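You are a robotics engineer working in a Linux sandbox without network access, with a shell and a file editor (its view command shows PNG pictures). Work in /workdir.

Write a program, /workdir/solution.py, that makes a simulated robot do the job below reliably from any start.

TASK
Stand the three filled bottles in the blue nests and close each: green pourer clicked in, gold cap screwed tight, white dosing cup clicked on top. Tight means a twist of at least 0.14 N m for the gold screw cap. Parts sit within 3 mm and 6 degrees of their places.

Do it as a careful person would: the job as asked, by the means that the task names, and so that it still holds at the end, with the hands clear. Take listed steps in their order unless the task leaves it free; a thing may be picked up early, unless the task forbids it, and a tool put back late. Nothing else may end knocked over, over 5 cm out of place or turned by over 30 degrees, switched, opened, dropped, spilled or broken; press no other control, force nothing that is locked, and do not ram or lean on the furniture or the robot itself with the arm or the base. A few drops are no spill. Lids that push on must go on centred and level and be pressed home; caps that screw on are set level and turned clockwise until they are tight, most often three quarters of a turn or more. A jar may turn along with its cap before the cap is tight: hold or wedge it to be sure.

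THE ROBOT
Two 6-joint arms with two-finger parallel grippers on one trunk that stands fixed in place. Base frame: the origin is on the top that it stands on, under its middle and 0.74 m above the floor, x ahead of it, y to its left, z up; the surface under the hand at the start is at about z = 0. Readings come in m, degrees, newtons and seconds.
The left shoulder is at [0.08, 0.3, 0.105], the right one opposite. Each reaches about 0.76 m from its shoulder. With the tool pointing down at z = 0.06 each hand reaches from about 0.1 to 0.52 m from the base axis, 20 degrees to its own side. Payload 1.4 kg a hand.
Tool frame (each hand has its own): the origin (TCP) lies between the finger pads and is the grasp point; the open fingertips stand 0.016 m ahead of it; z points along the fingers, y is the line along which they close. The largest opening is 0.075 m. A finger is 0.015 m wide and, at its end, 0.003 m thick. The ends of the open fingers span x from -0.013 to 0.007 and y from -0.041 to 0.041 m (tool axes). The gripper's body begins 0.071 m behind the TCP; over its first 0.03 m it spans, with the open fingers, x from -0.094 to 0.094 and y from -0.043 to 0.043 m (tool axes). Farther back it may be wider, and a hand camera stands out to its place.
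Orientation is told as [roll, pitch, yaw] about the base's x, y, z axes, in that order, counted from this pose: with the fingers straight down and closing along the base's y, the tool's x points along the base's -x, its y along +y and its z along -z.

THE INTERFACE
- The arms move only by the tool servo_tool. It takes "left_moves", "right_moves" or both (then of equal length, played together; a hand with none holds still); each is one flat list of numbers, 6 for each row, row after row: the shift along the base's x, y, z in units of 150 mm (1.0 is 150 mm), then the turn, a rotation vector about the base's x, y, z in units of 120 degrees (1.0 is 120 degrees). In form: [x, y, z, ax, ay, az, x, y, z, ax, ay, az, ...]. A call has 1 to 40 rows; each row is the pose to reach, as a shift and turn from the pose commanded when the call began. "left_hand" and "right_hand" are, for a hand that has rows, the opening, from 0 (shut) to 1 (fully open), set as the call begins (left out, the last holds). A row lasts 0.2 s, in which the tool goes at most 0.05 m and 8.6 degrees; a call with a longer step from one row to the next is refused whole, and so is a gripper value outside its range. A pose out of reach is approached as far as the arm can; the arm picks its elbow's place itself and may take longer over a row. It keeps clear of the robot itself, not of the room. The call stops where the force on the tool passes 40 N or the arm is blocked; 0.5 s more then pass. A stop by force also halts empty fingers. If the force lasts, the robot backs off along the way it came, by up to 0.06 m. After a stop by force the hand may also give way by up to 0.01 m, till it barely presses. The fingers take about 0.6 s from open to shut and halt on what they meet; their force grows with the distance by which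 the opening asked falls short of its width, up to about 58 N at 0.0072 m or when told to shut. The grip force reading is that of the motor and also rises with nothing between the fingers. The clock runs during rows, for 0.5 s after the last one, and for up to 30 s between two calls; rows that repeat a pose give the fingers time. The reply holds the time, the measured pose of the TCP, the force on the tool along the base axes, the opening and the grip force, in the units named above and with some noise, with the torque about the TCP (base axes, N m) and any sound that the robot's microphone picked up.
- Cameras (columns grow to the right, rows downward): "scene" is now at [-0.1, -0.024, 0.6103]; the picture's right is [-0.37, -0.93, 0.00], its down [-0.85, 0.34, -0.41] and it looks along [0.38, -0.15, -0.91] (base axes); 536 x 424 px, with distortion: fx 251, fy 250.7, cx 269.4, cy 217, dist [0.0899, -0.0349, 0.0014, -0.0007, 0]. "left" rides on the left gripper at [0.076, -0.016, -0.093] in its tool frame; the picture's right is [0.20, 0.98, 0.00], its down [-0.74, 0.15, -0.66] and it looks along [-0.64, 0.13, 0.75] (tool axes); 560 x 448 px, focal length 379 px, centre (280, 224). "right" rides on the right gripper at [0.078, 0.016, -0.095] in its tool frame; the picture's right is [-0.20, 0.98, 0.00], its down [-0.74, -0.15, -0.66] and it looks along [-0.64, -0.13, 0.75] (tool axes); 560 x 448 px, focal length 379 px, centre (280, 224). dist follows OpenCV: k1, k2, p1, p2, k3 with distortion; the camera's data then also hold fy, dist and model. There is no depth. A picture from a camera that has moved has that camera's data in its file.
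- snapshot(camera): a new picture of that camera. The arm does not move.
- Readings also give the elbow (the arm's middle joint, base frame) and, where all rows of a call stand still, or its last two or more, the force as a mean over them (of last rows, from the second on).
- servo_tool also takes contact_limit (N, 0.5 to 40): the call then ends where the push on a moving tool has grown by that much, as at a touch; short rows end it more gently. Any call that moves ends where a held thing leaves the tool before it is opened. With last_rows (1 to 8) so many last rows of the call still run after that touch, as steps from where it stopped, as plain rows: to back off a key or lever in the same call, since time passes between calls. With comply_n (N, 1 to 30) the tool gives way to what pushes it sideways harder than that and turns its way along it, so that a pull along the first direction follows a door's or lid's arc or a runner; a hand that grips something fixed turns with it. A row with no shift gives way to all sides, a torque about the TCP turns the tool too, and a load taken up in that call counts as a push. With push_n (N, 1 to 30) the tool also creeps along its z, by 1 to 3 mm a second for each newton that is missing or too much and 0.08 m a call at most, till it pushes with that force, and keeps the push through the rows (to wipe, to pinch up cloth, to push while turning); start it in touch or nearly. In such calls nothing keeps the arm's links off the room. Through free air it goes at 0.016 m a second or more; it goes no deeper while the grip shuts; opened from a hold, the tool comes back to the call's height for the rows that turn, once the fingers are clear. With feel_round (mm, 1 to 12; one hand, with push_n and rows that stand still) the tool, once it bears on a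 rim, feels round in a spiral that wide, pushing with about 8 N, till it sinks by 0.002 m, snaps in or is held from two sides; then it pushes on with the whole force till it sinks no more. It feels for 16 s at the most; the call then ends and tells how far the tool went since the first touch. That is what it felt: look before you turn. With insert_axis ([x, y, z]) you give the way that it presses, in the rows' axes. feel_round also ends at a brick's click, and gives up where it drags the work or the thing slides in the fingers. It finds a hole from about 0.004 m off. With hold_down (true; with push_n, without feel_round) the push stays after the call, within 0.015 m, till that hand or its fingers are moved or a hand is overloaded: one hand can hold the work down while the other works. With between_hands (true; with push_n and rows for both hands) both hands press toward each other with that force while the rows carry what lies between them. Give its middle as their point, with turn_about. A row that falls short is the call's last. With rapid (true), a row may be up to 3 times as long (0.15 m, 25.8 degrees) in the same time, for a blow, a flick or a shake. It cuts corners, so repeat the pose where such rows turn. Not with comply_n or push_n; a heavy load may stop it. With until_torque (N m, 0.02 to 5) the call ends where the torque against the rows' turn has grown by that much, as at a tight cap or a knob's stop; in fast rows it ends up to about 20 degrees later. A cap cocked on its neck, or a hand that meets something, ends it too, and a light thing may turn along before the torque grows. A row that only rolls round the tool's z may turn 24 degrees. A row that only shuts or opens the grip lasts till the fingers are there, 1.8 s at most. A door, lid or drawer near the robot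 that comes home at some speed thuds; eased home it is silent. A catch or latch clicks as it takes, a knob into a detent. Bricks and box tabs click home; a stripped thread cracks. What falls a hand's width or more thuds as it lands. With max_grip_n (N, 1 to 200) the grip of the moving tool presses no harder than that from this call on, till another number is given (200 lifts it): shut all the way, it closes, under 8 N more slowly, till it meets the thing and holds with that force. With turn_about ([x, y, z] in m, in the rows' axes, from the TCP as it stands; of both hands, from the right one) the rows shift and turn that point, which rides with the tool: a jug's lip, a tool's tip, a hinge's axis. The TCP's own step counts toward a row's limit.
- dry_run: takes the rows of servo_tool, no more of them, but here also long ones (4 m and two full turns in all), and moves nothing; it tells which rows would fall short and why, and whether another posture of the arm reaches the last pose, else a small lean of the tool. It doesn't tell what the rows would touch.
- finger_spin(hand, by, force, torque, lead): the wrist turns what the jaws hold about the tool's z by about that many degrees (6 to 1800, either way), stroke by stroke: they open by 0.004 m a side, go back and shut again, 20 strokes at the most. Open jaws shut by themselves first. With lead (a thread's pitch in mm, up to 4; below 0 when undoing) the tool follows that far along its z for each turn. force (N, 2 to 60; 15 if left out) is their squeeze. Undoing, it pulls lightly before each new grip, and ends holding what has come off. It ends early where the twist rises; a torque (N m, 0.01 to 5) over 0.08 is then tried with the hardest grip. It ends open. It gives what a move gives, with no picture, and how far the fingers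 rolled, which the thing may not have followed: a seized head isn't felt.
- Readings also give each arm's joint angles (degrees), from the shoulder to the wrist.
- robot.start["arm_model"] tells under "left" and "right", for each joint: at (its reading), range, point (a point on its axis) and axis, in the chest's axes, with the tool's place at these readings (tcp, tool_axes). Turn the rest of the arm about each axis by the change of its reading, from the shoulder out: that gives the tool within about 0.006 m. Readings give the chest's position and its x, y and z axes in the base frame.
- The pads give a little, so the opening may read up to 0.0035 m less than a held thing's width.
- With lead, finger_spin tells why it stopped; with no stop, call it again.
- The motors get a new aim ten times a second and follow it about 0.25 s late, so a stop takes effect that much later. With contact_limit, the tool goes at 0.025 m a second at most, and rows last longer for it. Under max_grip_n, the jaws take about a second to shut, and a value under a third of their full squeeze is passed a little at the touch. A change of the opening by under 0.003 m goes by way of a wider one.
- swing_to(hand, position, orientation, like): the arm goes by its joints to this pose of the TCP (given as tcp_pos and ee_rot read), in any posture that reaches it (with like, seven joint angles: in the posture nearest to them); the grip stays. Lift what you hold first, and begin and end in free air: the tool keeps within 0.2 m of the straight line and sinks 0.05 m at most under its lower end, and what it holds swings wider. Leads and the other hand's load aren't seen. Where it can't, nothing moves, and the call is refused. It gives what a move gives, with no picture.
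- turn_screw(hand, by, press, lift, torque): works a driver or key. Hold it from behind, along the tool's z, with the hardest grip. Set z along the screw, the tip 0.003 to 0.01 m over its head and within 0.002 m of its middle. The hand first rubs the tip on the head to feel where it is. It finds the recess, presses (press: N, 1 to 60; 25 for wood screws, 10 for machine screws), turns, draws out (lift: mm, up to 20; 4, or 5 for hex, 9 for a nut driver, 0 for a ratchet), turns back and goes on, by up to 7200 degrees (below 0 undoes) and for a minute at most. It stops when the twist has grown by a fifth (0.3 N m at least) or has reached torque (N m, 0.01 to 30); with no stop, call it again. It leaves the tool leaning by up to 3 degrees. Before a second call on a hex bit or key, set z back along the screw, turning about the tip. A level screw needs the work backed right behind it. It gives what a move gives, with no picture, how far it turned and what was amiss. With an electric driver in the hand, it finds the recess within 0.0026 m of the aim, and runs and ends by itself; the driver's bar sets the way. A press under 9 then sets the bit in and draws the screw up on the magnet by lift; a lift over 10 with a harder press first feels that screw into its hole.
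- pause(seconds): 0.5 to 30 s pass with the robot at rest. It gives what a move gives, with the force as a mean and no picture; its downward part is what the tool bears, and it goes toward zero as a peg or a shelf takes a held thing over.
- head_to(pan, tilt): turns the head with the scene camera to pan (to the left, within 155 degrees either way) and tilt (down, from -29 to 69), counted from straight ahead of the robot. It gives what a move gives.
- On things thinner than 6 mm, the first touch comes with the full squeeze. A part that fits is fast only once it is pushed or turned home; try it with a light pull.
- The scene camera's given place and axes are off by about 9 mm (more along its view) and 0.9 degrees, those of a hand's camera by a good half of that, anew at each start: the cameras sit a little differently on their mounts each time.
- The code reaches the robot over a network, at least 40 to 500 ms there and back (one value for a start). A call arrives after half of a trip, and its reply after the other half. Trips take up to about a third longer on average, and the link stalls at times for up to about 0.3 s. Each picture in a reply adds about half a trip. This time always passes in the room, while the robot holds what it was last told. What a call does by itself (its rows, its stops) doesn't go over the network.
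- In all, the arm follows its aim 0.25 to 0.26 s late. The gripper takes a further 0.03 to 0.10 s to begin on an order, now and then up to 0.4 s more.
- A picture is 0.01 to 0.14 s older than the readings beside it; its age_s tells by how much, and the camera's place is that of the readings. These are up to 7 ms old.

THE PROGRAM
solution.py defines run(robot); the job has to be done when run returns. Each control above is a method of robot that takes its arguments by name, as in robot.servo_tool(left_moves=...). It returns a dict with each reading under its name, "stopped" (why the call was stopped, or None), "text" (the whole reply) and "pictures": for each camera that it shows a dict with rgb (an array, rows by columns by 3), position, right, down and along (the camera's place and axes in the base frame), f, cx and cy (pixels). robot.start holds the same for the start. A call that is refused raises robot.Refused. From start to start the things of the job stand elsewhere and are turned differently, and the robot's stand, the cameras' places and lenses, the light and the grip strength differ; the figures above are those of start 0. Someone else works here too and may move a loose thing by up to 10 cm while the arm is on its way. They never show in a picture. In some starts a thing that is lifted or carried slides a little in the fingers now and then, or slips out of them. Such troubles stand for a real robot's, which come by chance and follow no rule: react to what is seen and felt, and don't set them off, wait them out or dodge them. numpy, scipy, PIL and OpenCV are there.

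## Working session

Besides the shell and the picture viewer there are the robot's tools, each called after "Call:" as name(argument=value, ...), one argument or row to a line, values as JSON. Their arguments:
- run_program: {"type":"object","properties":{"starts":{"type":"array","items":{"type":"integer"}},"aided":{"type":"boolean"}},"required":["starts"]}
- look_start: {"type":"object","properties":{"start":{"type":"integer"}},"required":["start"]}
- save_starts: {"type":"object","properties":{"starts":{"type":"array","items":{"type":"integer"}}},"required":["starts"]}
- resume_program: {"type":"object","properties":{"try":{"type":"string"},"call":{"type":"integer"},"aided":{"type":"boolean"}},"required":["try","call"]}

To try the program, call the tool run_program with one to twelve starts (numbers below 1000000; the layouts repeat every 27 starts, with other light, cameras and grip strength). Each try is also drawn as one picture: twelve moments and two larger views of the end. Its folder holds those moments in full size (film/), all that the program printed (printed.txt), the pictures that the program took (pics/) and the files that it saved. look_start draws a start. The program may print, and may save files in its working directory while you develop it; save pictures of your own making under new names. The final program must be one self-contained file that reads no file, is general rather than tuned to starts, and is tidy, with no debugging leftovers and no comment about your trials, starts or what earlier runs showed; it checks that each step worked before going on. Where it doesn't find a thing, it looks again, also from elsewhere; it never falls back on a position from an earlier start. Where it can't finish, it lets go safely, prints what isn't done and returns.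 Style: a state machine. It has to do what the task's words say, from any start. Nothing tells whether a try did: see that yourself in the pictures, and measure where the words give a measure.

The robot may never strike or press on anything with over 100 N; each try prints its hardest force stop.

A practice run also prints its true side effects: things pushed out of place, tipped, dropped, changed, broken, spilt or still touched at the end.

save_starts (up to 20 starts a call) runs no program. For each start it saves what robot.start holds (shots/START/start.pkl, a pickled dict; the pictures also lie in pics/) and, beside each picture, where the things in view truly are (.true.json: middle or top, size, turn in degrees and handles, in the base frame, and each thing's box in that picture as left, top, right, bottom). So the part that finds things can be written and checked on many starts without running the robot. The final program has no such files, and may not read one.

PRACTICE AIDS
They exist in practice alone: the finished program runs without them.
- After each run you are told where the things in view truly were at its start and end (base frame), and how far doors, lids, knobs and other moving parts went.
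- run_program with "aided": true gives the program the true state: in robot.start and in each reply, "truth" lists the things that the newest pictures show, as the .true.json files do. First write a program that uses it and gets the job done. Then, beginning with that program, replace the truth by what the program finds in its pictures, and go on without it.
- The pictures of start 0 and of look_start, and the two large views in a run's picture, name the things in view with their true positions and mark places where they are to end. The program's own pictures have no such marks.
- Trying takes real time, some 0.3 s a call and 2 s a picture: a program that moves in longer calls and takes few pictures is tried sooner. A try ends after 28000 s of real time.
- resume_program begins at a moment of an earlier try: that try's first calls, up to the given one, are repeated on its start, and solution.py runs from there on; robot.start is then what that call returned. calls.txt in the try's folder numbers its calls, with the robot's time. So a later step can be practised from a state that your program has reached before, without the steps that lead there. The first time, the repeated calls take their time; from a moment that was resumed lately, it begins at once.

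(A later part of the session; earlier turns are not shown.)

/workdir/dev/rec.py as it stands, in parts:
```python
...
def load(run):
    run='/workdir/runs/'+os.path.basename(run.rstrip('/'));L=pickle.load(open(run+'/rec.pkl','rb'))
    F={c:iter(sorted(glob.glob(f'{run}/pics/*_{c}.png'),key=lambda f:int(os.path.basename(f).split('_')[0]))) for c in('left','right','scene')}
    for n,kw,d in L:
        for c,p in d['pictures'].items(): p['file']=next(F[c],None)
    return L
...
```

View /workdir/dev/m3.png

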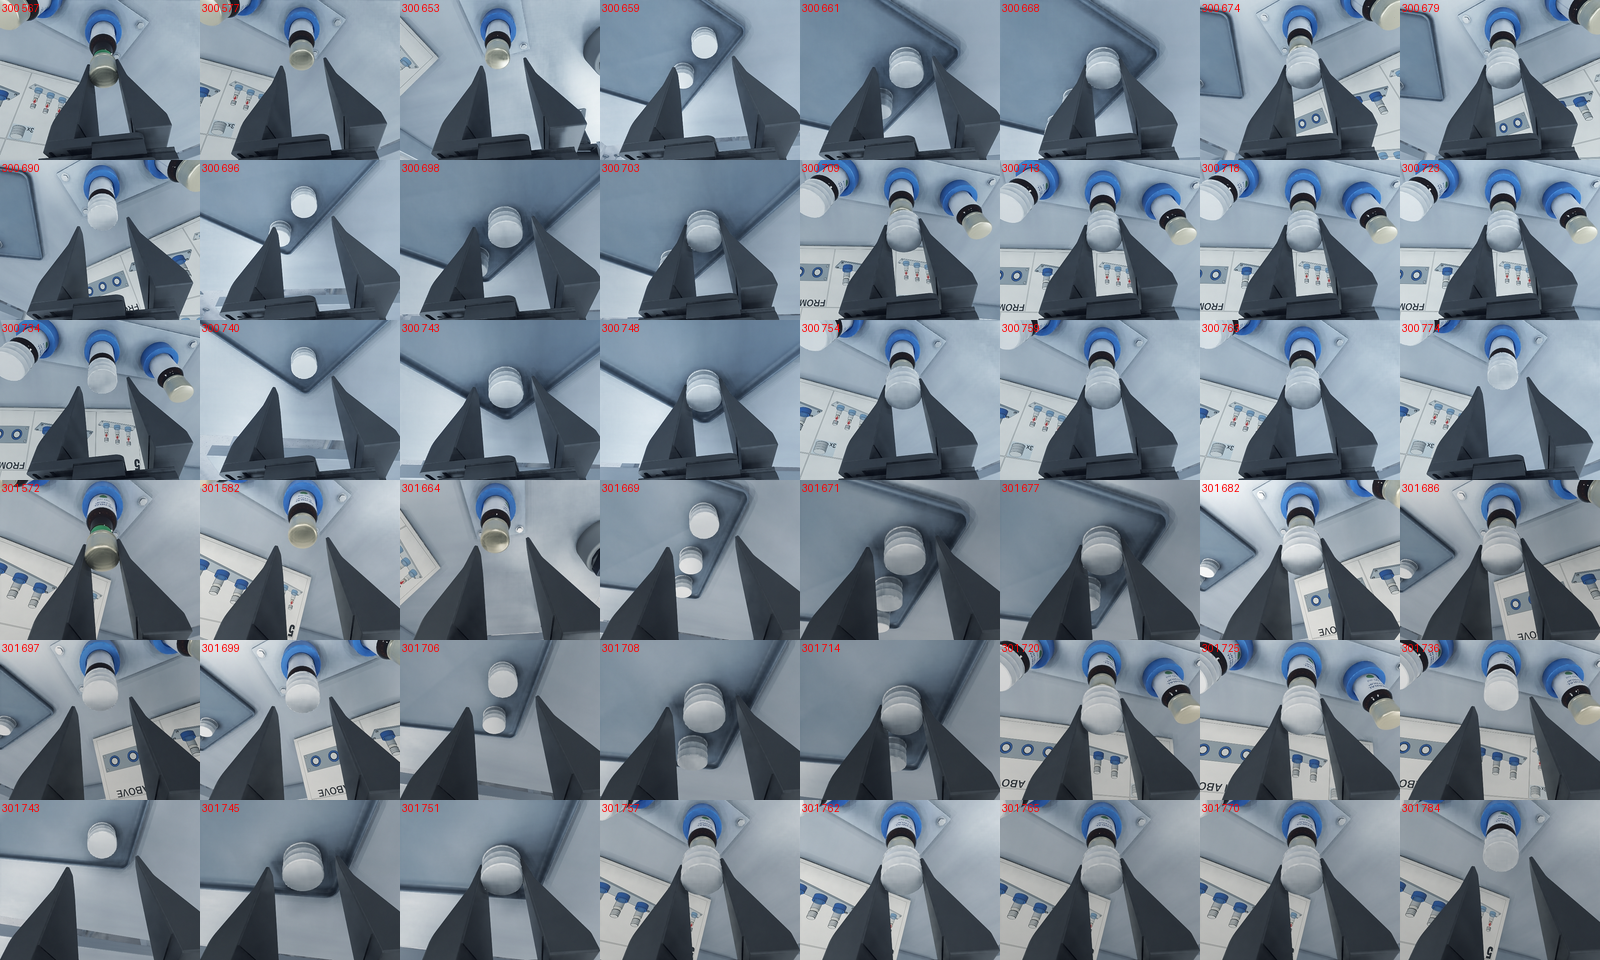

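Call:
run_program(
  starts=[312,313,314,315,316,317,318,319,320,321,322,323],
)

```text
start 312: the program ran to its end; ended at 1318 s after 863 calls; force stops 0; side effects: none; picture: runs/055_start312/film.png
truly, at the start (base frame, m): filled amber bottle middle [0.162, -0.018, 0.047], turned -84.0 degrees; filled amber bottle middle [0.047, 0.116, 0.047], turned -105.0 degrees; filled amber bottle middle [-0.055, -0.099, 0.047], turned -59.0 degrees; green pourer middle [0.119, -0.526, 0.013], turned 171.0 degrees; gold screw cap middle [0.184, -0.535, 0.016], turned 171.0 degrees; white dosing cup middle [0.249, -0.545, 0.017], turned 171.0 degrees; green pourer middle [0.109, -0.591, 0.013], turned 171.0 degrees; gold screw cap middle [0.174, -0.601, 0.016], turned 171.0 degrees; white dosing cup middle [0.239, -0.611, 0.017], turned 171.0 degrees; green pourer middle [0.099, -0.656, 0.013], turned 171.0 degrees; gold screw cap middle [0.164, -0.666, 0.016], turned 171.0 degrees; white dosing cup middle [0.23, -0.676, 0.017], turned 171.0 degrees; grey closure tray middle [0.174, -0.601, 0.006], turned -99.0 degrees
truly, at the end (base frame, m): filled amber bottle middle [0.145, -0.35, 0.055], turned 103.0 degrees; filled amber bottle middle [0.145, -0.25, 0.055], turned -92.0 degrees; filled amber bottle middle [0.145, -0.15, 0.055], turned -93.0 degrees; white dosing cup middle [0.145, -0.35, 0.103], turned 178.0 degrees; white dosing cup middle [0.145, -0.25, 0.103], turned -116.0 degrees; white dosing cup middle [0.145, -0.15, 0.103], turned -74.0 degrees; grey closure tray middle [0.174, -0.601, 0.006], turned -99.0 degrees; blue keeper plate middle [0.225, 0.88, 0.02], turned -86.0 degrees; leaflet middle [0.412, -0.16, 0.133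], turned -100.0 degrees
pick: a pose is out of reach
All three bottles stand closed in their nests.

start 313: the program ran to its end; ended at 1169 s after 765 calls; force stops 0; side effects: none; picture: runs/055_start313/film.png
truly, at the start (base frame, m): filled amber bottle middle [0.15, 0.018, 0.047], turned 132.0 degrees; filled amber bottle middle [0.046, -0.093, 0.047], turned 41.0 degrees; filled amber bottle middle [0.33, 0.002, 0.047], turned 99.0 degrees; green pourer middle [0.292, 0.544, 0.013], turned 16.0 degrees; gold screw cap middle [0.228, 0.526, 0.016], turned 16.0 degrees; white dosing cup middle [0.164, 0.508, 0.017], turned 16.0 degrees; green pourer middle [0.274, 0.607, 0.013], turned 16.0 degrees; gold screw cap middle [0.21, 0.59, 0.016], turned 16.0 degrees; white dosing cup middle [0.147, 0.572, 0.017], turned 16.0 degrees; green pourer middle [0.256, 0.671, 0.013], turned 16.0 degrees; gold screw cap middle [0.193, 0.653, 0.016], turned 16.0 degrees; white dosing cup middle [0.129, 0.636, 0.017], turned 16.0 degrees; grey closure tray middle [0.21, 0.59, 0.006], turned 106.0 degrees
truly, at the end (base frame, m): filled amber bottle middle [0.156, 0.35, 0.055], turned -99.0 degrees; filled amber bottle middle [0.154, 0.15, 0.055], turned 110.0 degrees; filled amber bottle middle [0.156, 0.25, 0.055], turned 130.0 degrees; white dosing cup middle [0.156, 0.35, 0.103], turned -3.0 degrees; white dosing cup middle [0.156, 0.25, 0.103], turned -73.0 degrees; white dosing cup middle [0.154, 0.15, 0.103], turned -109.0 degrees; grey closure tray middle [0.21, 0.59, 0.006], turned 106.0 degrees; leaflet middle [-0.144, 0.338, 0.133], turned 98.0 degrees; blue keeper plate middle [0.075, -0.88, 0.02], turned 94.0 degrees
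All three bottles stand closed in their nests.

start 314: the program ran to its end; ended at 1256 s after 797 calls; force stops 0; side effects: none; picture: runs/055_start314/film.png
truly, at the start (base frame, m): filled amber bottle middle [0.147, -0.009, 0.047], turned -102.0 degrees; filled amber bottle middle [0.27, 0.098, 0.047], turned -135.0 degrees; filled amber bottle middle [0.234, 0.034, 0.047], turned -104.0 degrees; green pourer middle [0.018, -0.462, 0.013], turned -161.0 degrees; gold screw cap middle [0.081, -0.44, 0.016], turned -161.0 degrees; green pourer middle [0.04, -0.524, 0.013], turned -161.0 degrees; gold screw cap middle [0.102, -0.503, 0.016], turned -161.0 degrees; white dosing cup middle [0.165, -0.481, 0.017], turned -161.0 degrees; green pourer middle [0.062, -0.587, 0.013], turned -161.0 degrees; gold screw cap middle [0.124, -0.565, 0.016], turned -161.0 degrees; white dosing cup middle [0.186, -0.543, 0.017], turned -161.0 degrees; leaflet middle [0.453, -0.159, 0.133], turned -78.0 degrees; grey closure tray middle [0.102, -0.503, 0.006], turned -71.0 degrees
truly, at the end (base frame, m): filled amber bottle middle [0.195, -0.1, 0.055], turned -160.0 degrees; filled amber bottle middle [0.194, -0.2, 0.055], turned -159.0 degrees; white dosing cup middle [0.194, -0.2, 0.103], turned -121.0 degrees; white dosing cup middle [0.195, -0.1, 0.103], turned -55.0 degrees; grey closure tray middle [0.102, -0.503, 0.006], turned -71.0 degrees; leaflet middle [0.453, -0.159, 0.133], turned -78.0 degrees
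All three bottles stand closed in their nests.

start 315: the program ran to its end; ended at 1214 s after 800 calls; force stops 0; side effects: none; picture: runs/055_start315/film.png
truly, at the start (base frame, m): filled amber bottle middle [0.288, -0.013, 0.047], turned -53.0 degrees; filled amber bottle middle [0.222, 0.021, 0.047], turned -90.0 degrees; filled amber bottle middle [0.228, 0.078, 0.047], turned -120.0 degrees; green pourer middle [0.105, -0.504, 0.013], turned -147.0 degrees; gold screw cap middle [0.16, -0.469, 0.016], turned -147.0 degrees; white dosing cup middle [0.216, -0.433, 0.017], turned -147.0 degrees; green pourer middle [0.14, -0.56, 0.013], turned -147.0 degrees; gold screw cap middle [0.196, -0.524, 0.016], turned -147.0 degrees; white dosing cup middle [0.251, -0.489, 0.017], turned -147.0 degrees; green pourer middle [0.175, -0.615, 0.013], turned -147.0 degrees; gold screw cap middle [0.231, -0.58, 0.016], turned -147.0 degrees; white dosing cup middle [0.287, -0.544, 0.017], turned -147.0 degrees; leaflet middle [0.499, -0.183, 0.133], turned -97.0 degrees; grey closure tray middle [0.196, -0.524, 0.006], turned -57.0 degrees
truly, at the end (base frame, m): filled amber bottle middle [0.195, -0.3, 0.055], turned 149.0 degrees; filled amber bottle middle [0.194, -0.2, 0.055], turned -160.0 degrees; white dosing cup middle [0.195, -0.3, 0.103], turned -121.0 degrees; white dosing cup middle [0.194, -0.2, 0.103], turned -83.0 degrees; grey closure tray middle [0.196, -0.524, 0.006], turned -57.0 degrees
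pick: stopped in row 10 (right hand): the held thing left the tool; the commanded pose is now the measured one
recover: the bottle has left the hand
All three bottles stand closed in their nests.

start 316: the program ran to its end; ended at 1122 s after 735 calls; force stops 0; side effects: none; picture: runs/055_start316/film.png
truly, at the start (base frame, m): filled amber bottle middle [0.32, -0.03, 0.047], turned -78.0 degrees; filled amber bottle middle [0.293, 0.051, 0.047], turned -130.0 degrees; filled amber bottle middle [0.056, -0.079, 0.047], turned -55.0 degrees; green pourer middle [0.033, -0.45, 0.013], turned 177.0 degrees; gold screw cap middle [0.099, -0.453, 0.016], turned 177.0 degrees; green pourer middle [0.03, -0.516, 0.013], turned 177.0 degrees; gold screw cap middle [0.096, -0.519, 0.016], turned 177.0 degrees; white dosing cup middle [0.162, -0.522, 0.017], turned 177.0 degrees; green pourer middle [0.027, -0.582, 0.013], turned 177.0 degrees; gold screw cap middle [0.092, -0.585, 0.016], turned 177.0 degrees; white dosing cup middle [0.158, -0.588, 0.017], turned 177.0 degrees; leaflet middle [0.417, -0.328, 0.133], turned -82.0 degrees; grey closure tray middle [0.096, -0.519, 0.006], turned -93.0 degrees
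truly, at the end (base frame, m): filled amber bottle middle [0.194, -0.201, 0.055], turned -134.0 degrees; filled amber bottle middle [0.195, -0.1, 0.055], turned -114.0 degrees; filled amber bottle middle [0.196, -0.3, 0.055], turned -69.0 degrees; white dosing cup middle [0.196, -0.3, 0.103], turned -142.0 degrees; white dosing cup middle [0.194, -0.201, 0.103], turned -93.0 degrees; white dosing cup middle [0.195, -0.1, 0.103], turned -68.0 degrees; grey closure tray middle [0.096, -0.519, 0.006], turned -93.0 degrees; leaflet middle [0.417, -0.328, 0.133], turned -82.0 degrees
All three bottles stand closed in their nests.

start 317: the program ran to its end; ended at 1381 s after 748 calls; force stops 0; side effects: none; picture: runs/055_start317/film.png
truly, at the start (base frame, m): filled amber bottle middle [0.239, 0.087, 0.047], turned -99.0 degrees; filled amber bottle middle [0.17, 0.162, 0.047], turned -162.0 degrees; filled amber bottle middle [0.163, 0.093, 0.047], turned -107.0 degrees; green pourer middle [0.083, -0.453, 0.013], turned -178.0 degrees; gold screw cap middle [0.149, -0.45, 0.016], turned -178.0 degrees; white dosing cup middle [0.215, -0.447, 0.017], turned -178.0 degrees; green pourer middle [0.086, -0.519, 0.013], turned -178.0 degrees; gold screw cap middle [0.152, -0.516, 0.016], turned -178.0 degrees; white dosing cup middle [0.218, -0.513, 0.017], turned -178.0 degrees; green pourer middle [0.088, -0.584, 0.013], turned -178.0 degrees; gold screw cap middle [0.154, -0.582, 0.016], turned -178.0 degrees; white dosing cup middle [0.22, -0.579, 0.017], turned -178.0 degrees; grey closure tray middle [0.152, -0.516, 0.006], turned -88.0 degrees
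truly, at the end (base frame, m): filled amber bottle middle [0.195, -0.3, 0.055], turned -160.0 degrees; filled amber bottle middle [0.196, -0.1, 0.055], turned -118.0 degrees; filled amber bottle middle [0.195, -0.2, 0.055], turned -163.0 degrees; white dosing cup middle [0.195, -0.3, 0.103], turned -151.0 degrees; white dosing cup middle [0.195, -0.2, 0.103], turned -105.0 degrees; white dosing cup middle [0.196, -0.1, 0.103], turned -78.0 degrees; grey closure tray middle [0.152, -0.516, 0.006], turned -88.0 degrees; leaflet middle [0.424, -0.225, 0.133], turned -87.0 degrees
All three bottles stand closed in their nests.

start 318: the program ran to its end; ended at 1165 s after 796 calls; force stops 0; side effects: none; picture: runs/055_start318/film.png
truly, at the start (base frame, m): filled amber bottle middle [0.13, -0.014, 0.047], turned -76.0 degrees; filled amber bottle middle [0.202, 0.132, 0.047], turned -162.0 degrees; filled amber bottle middle [0.074, 0.07, 0.047], turned -56.0 degrees; green pourer middle [0.122, -0.441, 0.013], turned 164.0 degrees; gold screw cap middle [0.185, -0.46, 0.016], turned 164.0 degrees; white dosing cup middle [0.248, -0.479, 0.017], turned 164.0 degrees; green pourer middle [0.103, -0.504, 0.013], turned 164.0 degrees; gold screw cap middle [0.166, -0.523, 0.016], turned 164.0 degrees; white dosing cup middle [0.23, -0.542, 0.017], turned 164.0 degrees; green pourer middle [0.084, -0.568, 0.013], turned 164.0 degrees; gold screw cap middle [0.148, -0.586, 0.016], turned 164.0 degrees; white dosing cup middle [0.211, -0.605, 0.017], turned 164.0 degrees; grey closure tray middle [0.166, -0.523, 0.006], turned -106.0 degrees
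truly, at the end (base frame, m): filled amber bottle middle [0.195, -0.3, 0.055], turned -165.0 degrees; white dosing cup middle [0.195, -0.3, 0.103], turned -139.0 degrees; white dosing cup middle [0.195, -0.2, 0.103], turned -108.0 degrees; grey closure tray middle [0.166, -0.523, 0.006], turned -106.0 degrees; leaflet middle [0.451, -0.251, 0.133], turned -79.0 degrees; blue keeper plate middle [0.275, 0.93, 0.02], turned -86.0 degrees
All three bottles stand closed in their nests.

start 319: the program ran to its end; ended at 1268 s after 761 calls; force stops 0; side effects: none; picture: runs/055_start319/film.png
truly, at the start (base frame, m): filled amber bottle middle [0.277, 0.053, 0.047], turned -94.0 degrees; filled amber bottle middle [0.282, 0.15, 0.047], turned -92.0 degrees; filled amber bottle middle [0.151, -0.012, 0.047], turned -48.0 degrees; green pourer middle [0.075, -0.445, 0.013], turned -170.0 degrees; gold screw cap middle [0.14, -0.434, 0.016], turned -170.0 degrees; white dosing cup middle [0.205, -0.422, 0.017], turned -170.0 degrees; green pourer middle [0.087, -0.51, 0.013], turned -170.0 degrees; gold screw cap middle [0.152, -0.499, 0.016], turned -170.0 degrees; white dosing cup middle [0.216, -0.487, 0.017], turned -170.0 degrees; green pourer middle [0.098, -0.575, 0.013], turned -170.0 degrees; gold screw cap middle [0.163, -0.564, 0.016], turned -170.0 degrees; white dosing cup middle [0.228, -0.552, 0.017], turned -170.0 degrees; grey closure tray middle [0.152, -0.499, 0.006], turned -80.0 degrees
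truly, at the end (base frame, m): filled amber bottle middle [0.195, -0.2, 0.055], turned -139.0 degrees; filled amber bottle middle [0.196, -0.301, 0.055], turned -138.0 degrees; white dosing cup middle [0.196, -0.301, 0.103], turned -146.0 degrees; white dosing cup middle [0.195, -0.2, 0.103], turned -101.0 degrees; grey closure tray middle [0.152, -0.499, 0.006], turned -80.0 degrees; leaflet middle [0.46, -0.21, 0.133], turned -84.0 degrees; blue keeper plate middle [0.275, 0.93, 0.02], turned -86.0 degrees
All three bottles stand closed in their nests.

start 320: the program ran to its end; ended at 1571 s after 778 calls; force stops 0; side effects: none; picture: runs/055_start320/film.png
truly, at the start (base frame, m): filled amber bottle middle [0.287, 0.018, 0.047], turned -96.0 degrees; filled amber bottle middle [0.206, 0.016, 0.047], turned -154.0 degrees; filled amber bottle middle [0.055, 0.072, 0.047], turned -80.0 degrees; green pourer middle [0.077, -0.469, 0.013], turned -164.0 degrees; gold screw cap middle [0.141, -0.45, 0.016], turned -164.0 degrees; white dosing cup middle [0.204, -0.432, 0.017], turned -164.0 degrees; green pourer middle [0.096, -0.532, 0.013], turned -164.0 degrees; gold screw cap middle [0.159, -0.513, 0.016], turned -164.0 degrees; white dosing cup middle [0.222, -0.495, 0.017], turned -164.0 degrees; green pourer middle [0.114, -0.595, 0.013], turned -164.0 degrees; gold screw cap middle [0.177, -0.577, 0.016], turned -164.0 degrees; white dosing cup middle [0.241, -0.558, 0.017], turned -164.0 degrees; grey closure tray middle [0.159, -0.513, 0.006], turned -74.0 degrees; leaflet middle [0.466, -0.12, 0.133], turned -82.0 degrees
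truly, at the end (base frame, m): filled amber bottle middle [0.194, -0.2, 0.055], turned -139.0 degrees; filled amber bottle middle [0.196, -0.299, 0.055], turned 156.0 degrees; filled amber bottle middle [0.195, -0.099, 0.055], turned -160.0 degrees; white dosing cup middle [0.196, -0.299, 0.103], turned -139.0 degrees; white dosing cup middle [0.194, -0.2, 0.103], turned -95.0 degrees; white dosing cup middle [0.195, -0.099, 0.103], turned -69.0 degrees; grey closure tray middle [0.159, -0.513, 0.006], turned -74.0 degrees
All three bottles stand closed in their nests.

start 321: the program ran to its end; ended at 1179 s after 759 calls; force stops 0; side effects: none; picture: runs/055_start321/film.png
truly, at the start (base frame, m): filled amber bottle middle [0.265, -0.006, 0.047], turned -44.0 degrees; filled amber bottle middle [0.228, 0.162, 0.047], turned -122.0 degrees; filled amber bottle middle [0.176, 0.066, 0.047], turned -91.0 degrees; green pourer middle [0.052, -0.457, 0.013], turned 173.0 degrees; gold screw cap middle [0.118, -0.465, 0.016], turned 173.0 degrees; white dosing cup middle [0.183, -0.473, 0.017], turned 173.0 degrees; green pourer middle [0.044, -0.522, 0.013], turned 173.0 degrees; gold screw cap middle [0.11, -0.53, 0.016], turned 173.0 degrees; white dosing cup middle [0.175, -0.538, 0.017], turned 173.0 degrees; green pourer middle [0.036, -0.588, 0.013], turned 173.0 degrees; gold screw cap middle [0.102, -0.596, 0.016], turned 173.0 degrees; white dosing cup middle [0.168, -0.604, 0.017], turned 173.0 degrees; leaflet middle [0.464, -0.217, 0.133], turned -79.0 degrees; grey closure tray middle [0.11, -0.53, 0.006], turned -97.0 degrees
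truly, at the end (base frame, m): filled amber bottle middle [0.195, -0.301, 0.055], turned -140.0 degrees; filled amber bottle middle [0.195, -0.201, 0.055], turned 177.0 degrees; white dosing cup middle [0.195, -0.301, 0.103], turned -145.0 degrees; grey closure tray middle [0.11, -0.53, 0.006], turned -97.0 degrees; leaflet middle [0.464, -0.217, 0.133], turned -79.0 degrees
All three bottles stand closed in their nests.

start 322: the program ran to its end; ended at 1247 s after 756 calls; force stops 0; side effects: none; picture: runs/055_start322/film.png
truly, at the start (base frame, m): filled amber bottle middle [0.02, -0.474, 0.047], turned 102.0 degrees; filled amber bottle middle [0.116, -0.537, 0.047], turned 68.0 degrees; filled amber bottle middle [0.291, -0.412, 0.047], turned 106.0 degrees; green pourer middle [0.246, -0.048, 0.013], turned -16.0 degrees; gold screw cap middle [0.182, -0.029, 0.016], turned -16.0 degrees; white dosing cup middle [0.119, -0.011, 0.017], turned -16.0 degrees; green pourer middle [0.264, 0.016, 0.013], turned -16.0 degrees; gold screw cap middle [0.201, 0.034, 0.016], turned -16.0 degrees; white dosing cup middle [0.137, 0.052, 0.017], turned -16.0 degrees; green pourer middle [0.282, 0.079, 0.013], turned -16.0 degrees; gold screw cap middle [0.219, 0.098, 0.016], turned -16.0 degrees; white dosing cup middle [0.155, 0.116, 0.017], turned -16.0 degrees; grey closure tray middle [0.201, 0.034, 0.006], turned 74.0 degrees
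truly, at the end (base frame, m): filled amber bottle middle [0.155, -0.25, 0.055], turned -135.0 degrees; filled amber bottle middle [0.155, -0.15, 0.055], turned -158.0 degrees; filled amber bottle middle [0.156, -0.35, 0.055], turned 65.0 degrees; white dosing cup middle [0.155, -0.25, 0.103], turned -93.0 degrees; white dosing cup middle [0.156, -0.35, 0.103], turned -135.0 degrees; white dosing cup middle [0.155, -0.15, 0.103], turned -51.0 degrees; syrup bottle middle [0.13, 0.805, 0.048], turned 5.0 degrees; syrup bottle middle [0.205, 0.805, 0.048], turned 170.0 degrees; leaflet middle [-0.145, -0.378, 0.133], turned 96.0 degrees; syrup bottle middle [0.28, 0.805, 0.048], turned 30.0 degrees; syrup bottle middle [0.13, 0.88, 0.048], turned 65.0 degrees; syrup bottle middle [0.205, 0.88, 0.048], turned 100.0 degrees; syrup bottle middle [0.28, 0.88, 0.048], turned 125.0 degrees
pick: stopped in row 10 (right hand): the held thing left the tool; the commanded pose is now the measured one
recover: the bottle has left the hand
All three bottles stand closed in their nests.

start 323: the program ran to its end; ended at 1318 s after 823 calls; force stops 0; side effects: none; picture: runs/055_start323/film.png
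truly, at the start (base frame, m): filled amber bottle middle [0.25, -0.016, 0.047], turned -40.0 degrees; filled amber bottle middle [0.08, 0.139, 0.047], turned -158.0 degrees; filled amber bottle middle [0.161, -0.003, 0.047], turned -88.0 degrees; green pourer middle [0.157, -0.446, 0.013], turned 180.0 degrees; gold screw cap middle [0.223, -0.446, 0.016], turned 180.0 degrees; white dosing cup middle [0.289, -0.446, 0.017], turned 180.0 degrees; green pourer middle [0.157, -0.512, 0.013], turned 180.0 degrees; gold screw cap middle [0.223, -0.512, 0.016], turned 180.0 degrees; white dosing cup middle [0.289, -0.512, 0.017], turned 180.0 degrees; green pourer middle [0.157, -0.578, 0.013], turned 180.0 degrees; gold screw cap middle [0.223, -0.578, 0.016], turned 180.0 degrees; white dosing cup middle [0.289, -0.578, 0.017], turned 180.0 degrees; grey closure tray middle [0.223, -0.512, 0.006], turned -90.0 degrees; leaflet middle [0.396, -0.074, 0.133], turned -92.0 degrees
truly, at the end (base frame, m): filled amber bottle middle [0.195, -0.1, 0.055], turned 131.0 degrees; filled amber bottle middle [0.195, -0.3, 0.055], turned 122.0 degrees; white dosing cup middle [0.195, -0.3, 0.103], turned -146.0 degrees; white dosing cup middle [0.195, -0.1, 0.103], turned -91.0 degrees; grey closure tray middle [0.223, -0.512, 0.006], turned -90.0 degrees
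All three bottles stand closed in their nests.
```

```bash
cd /workdir; python - <<'E'
import glob,re,os,json
import numpy as np
from PIL import Image,ImageDraw
# last hand picture over each of the three nests, for the tries whose end list hides a cup
runs=[314,315,318,319,321,323]
out=Image.new('RGB',(6*240,3*192))
for c,s in enumerate(runs):
    d=f'runs/055_start{s}'
    ps=sorted(glob.glob(d+'/pics/*_right.png'),key=lambda p:int(re.findall(r'(\d+)_\w+\.png',p)[0]))[-34:]
    last={}
    for p in ps:
        j=json.load(open(p[:-4]+'.json'));pos,al=np.array(j['position']),np.array(j['along'])
        hit=pos+al*(0.11-pos[2])/al[2]
        for y in(-.3,-.2,-.1):
            if np.hypot(hit[0]-.195,hit[1]-y)<.045 and pos[2]>.19:last[y]=p
    for r,y in enumerate((-.3,-.2,-.1)):
        if y in last:
            im=Image.open(last[y]).convert('RGB').resize((240,192),Image.LANCZOS);ImageDraw.Draw(im).text((2,180),f'{s} y{y} {os.path.basename(last[y])[:3]}',fill=(255,0,0));out.paste(im,(c*240,r*192))
out.save('dev/m3.png')
E
```

```text
(no output)
```

View /workdir/dev/m3.png

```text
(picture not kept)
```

```bash
cd /workdir && python - <<'E'
import glob,re,os
from PIL import Image,ImageDraw
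out=Image.new('RGB',(9*176,6*141))
for r,s in enumerate((312,315,322)):
    d=f'runs/055_start{s}'
    ps=sorted(glob.glob(d+'/pics/*_right.png'),key=lambda p:int(re.findall(r'(\d+)_\w+\.png',p)[0]))[20:][:27:1]
    ps=ps[:18] if s!=312 else ps[9:27]
    for i,p in enumerate(ps):
        im=Image.open(p).convert('RGB').resize((176,141),Image.LANCZOS);ImageDraw.Draw(im).text((2,2),d[-3:]+' '+os.path.basename(p)[:3],fill=(255,0,0))
        out.paste(im,(i%9*176,(2*r+i//9)*141))
out.save('dev/m4.png')
E
```

```text
(no output)
```

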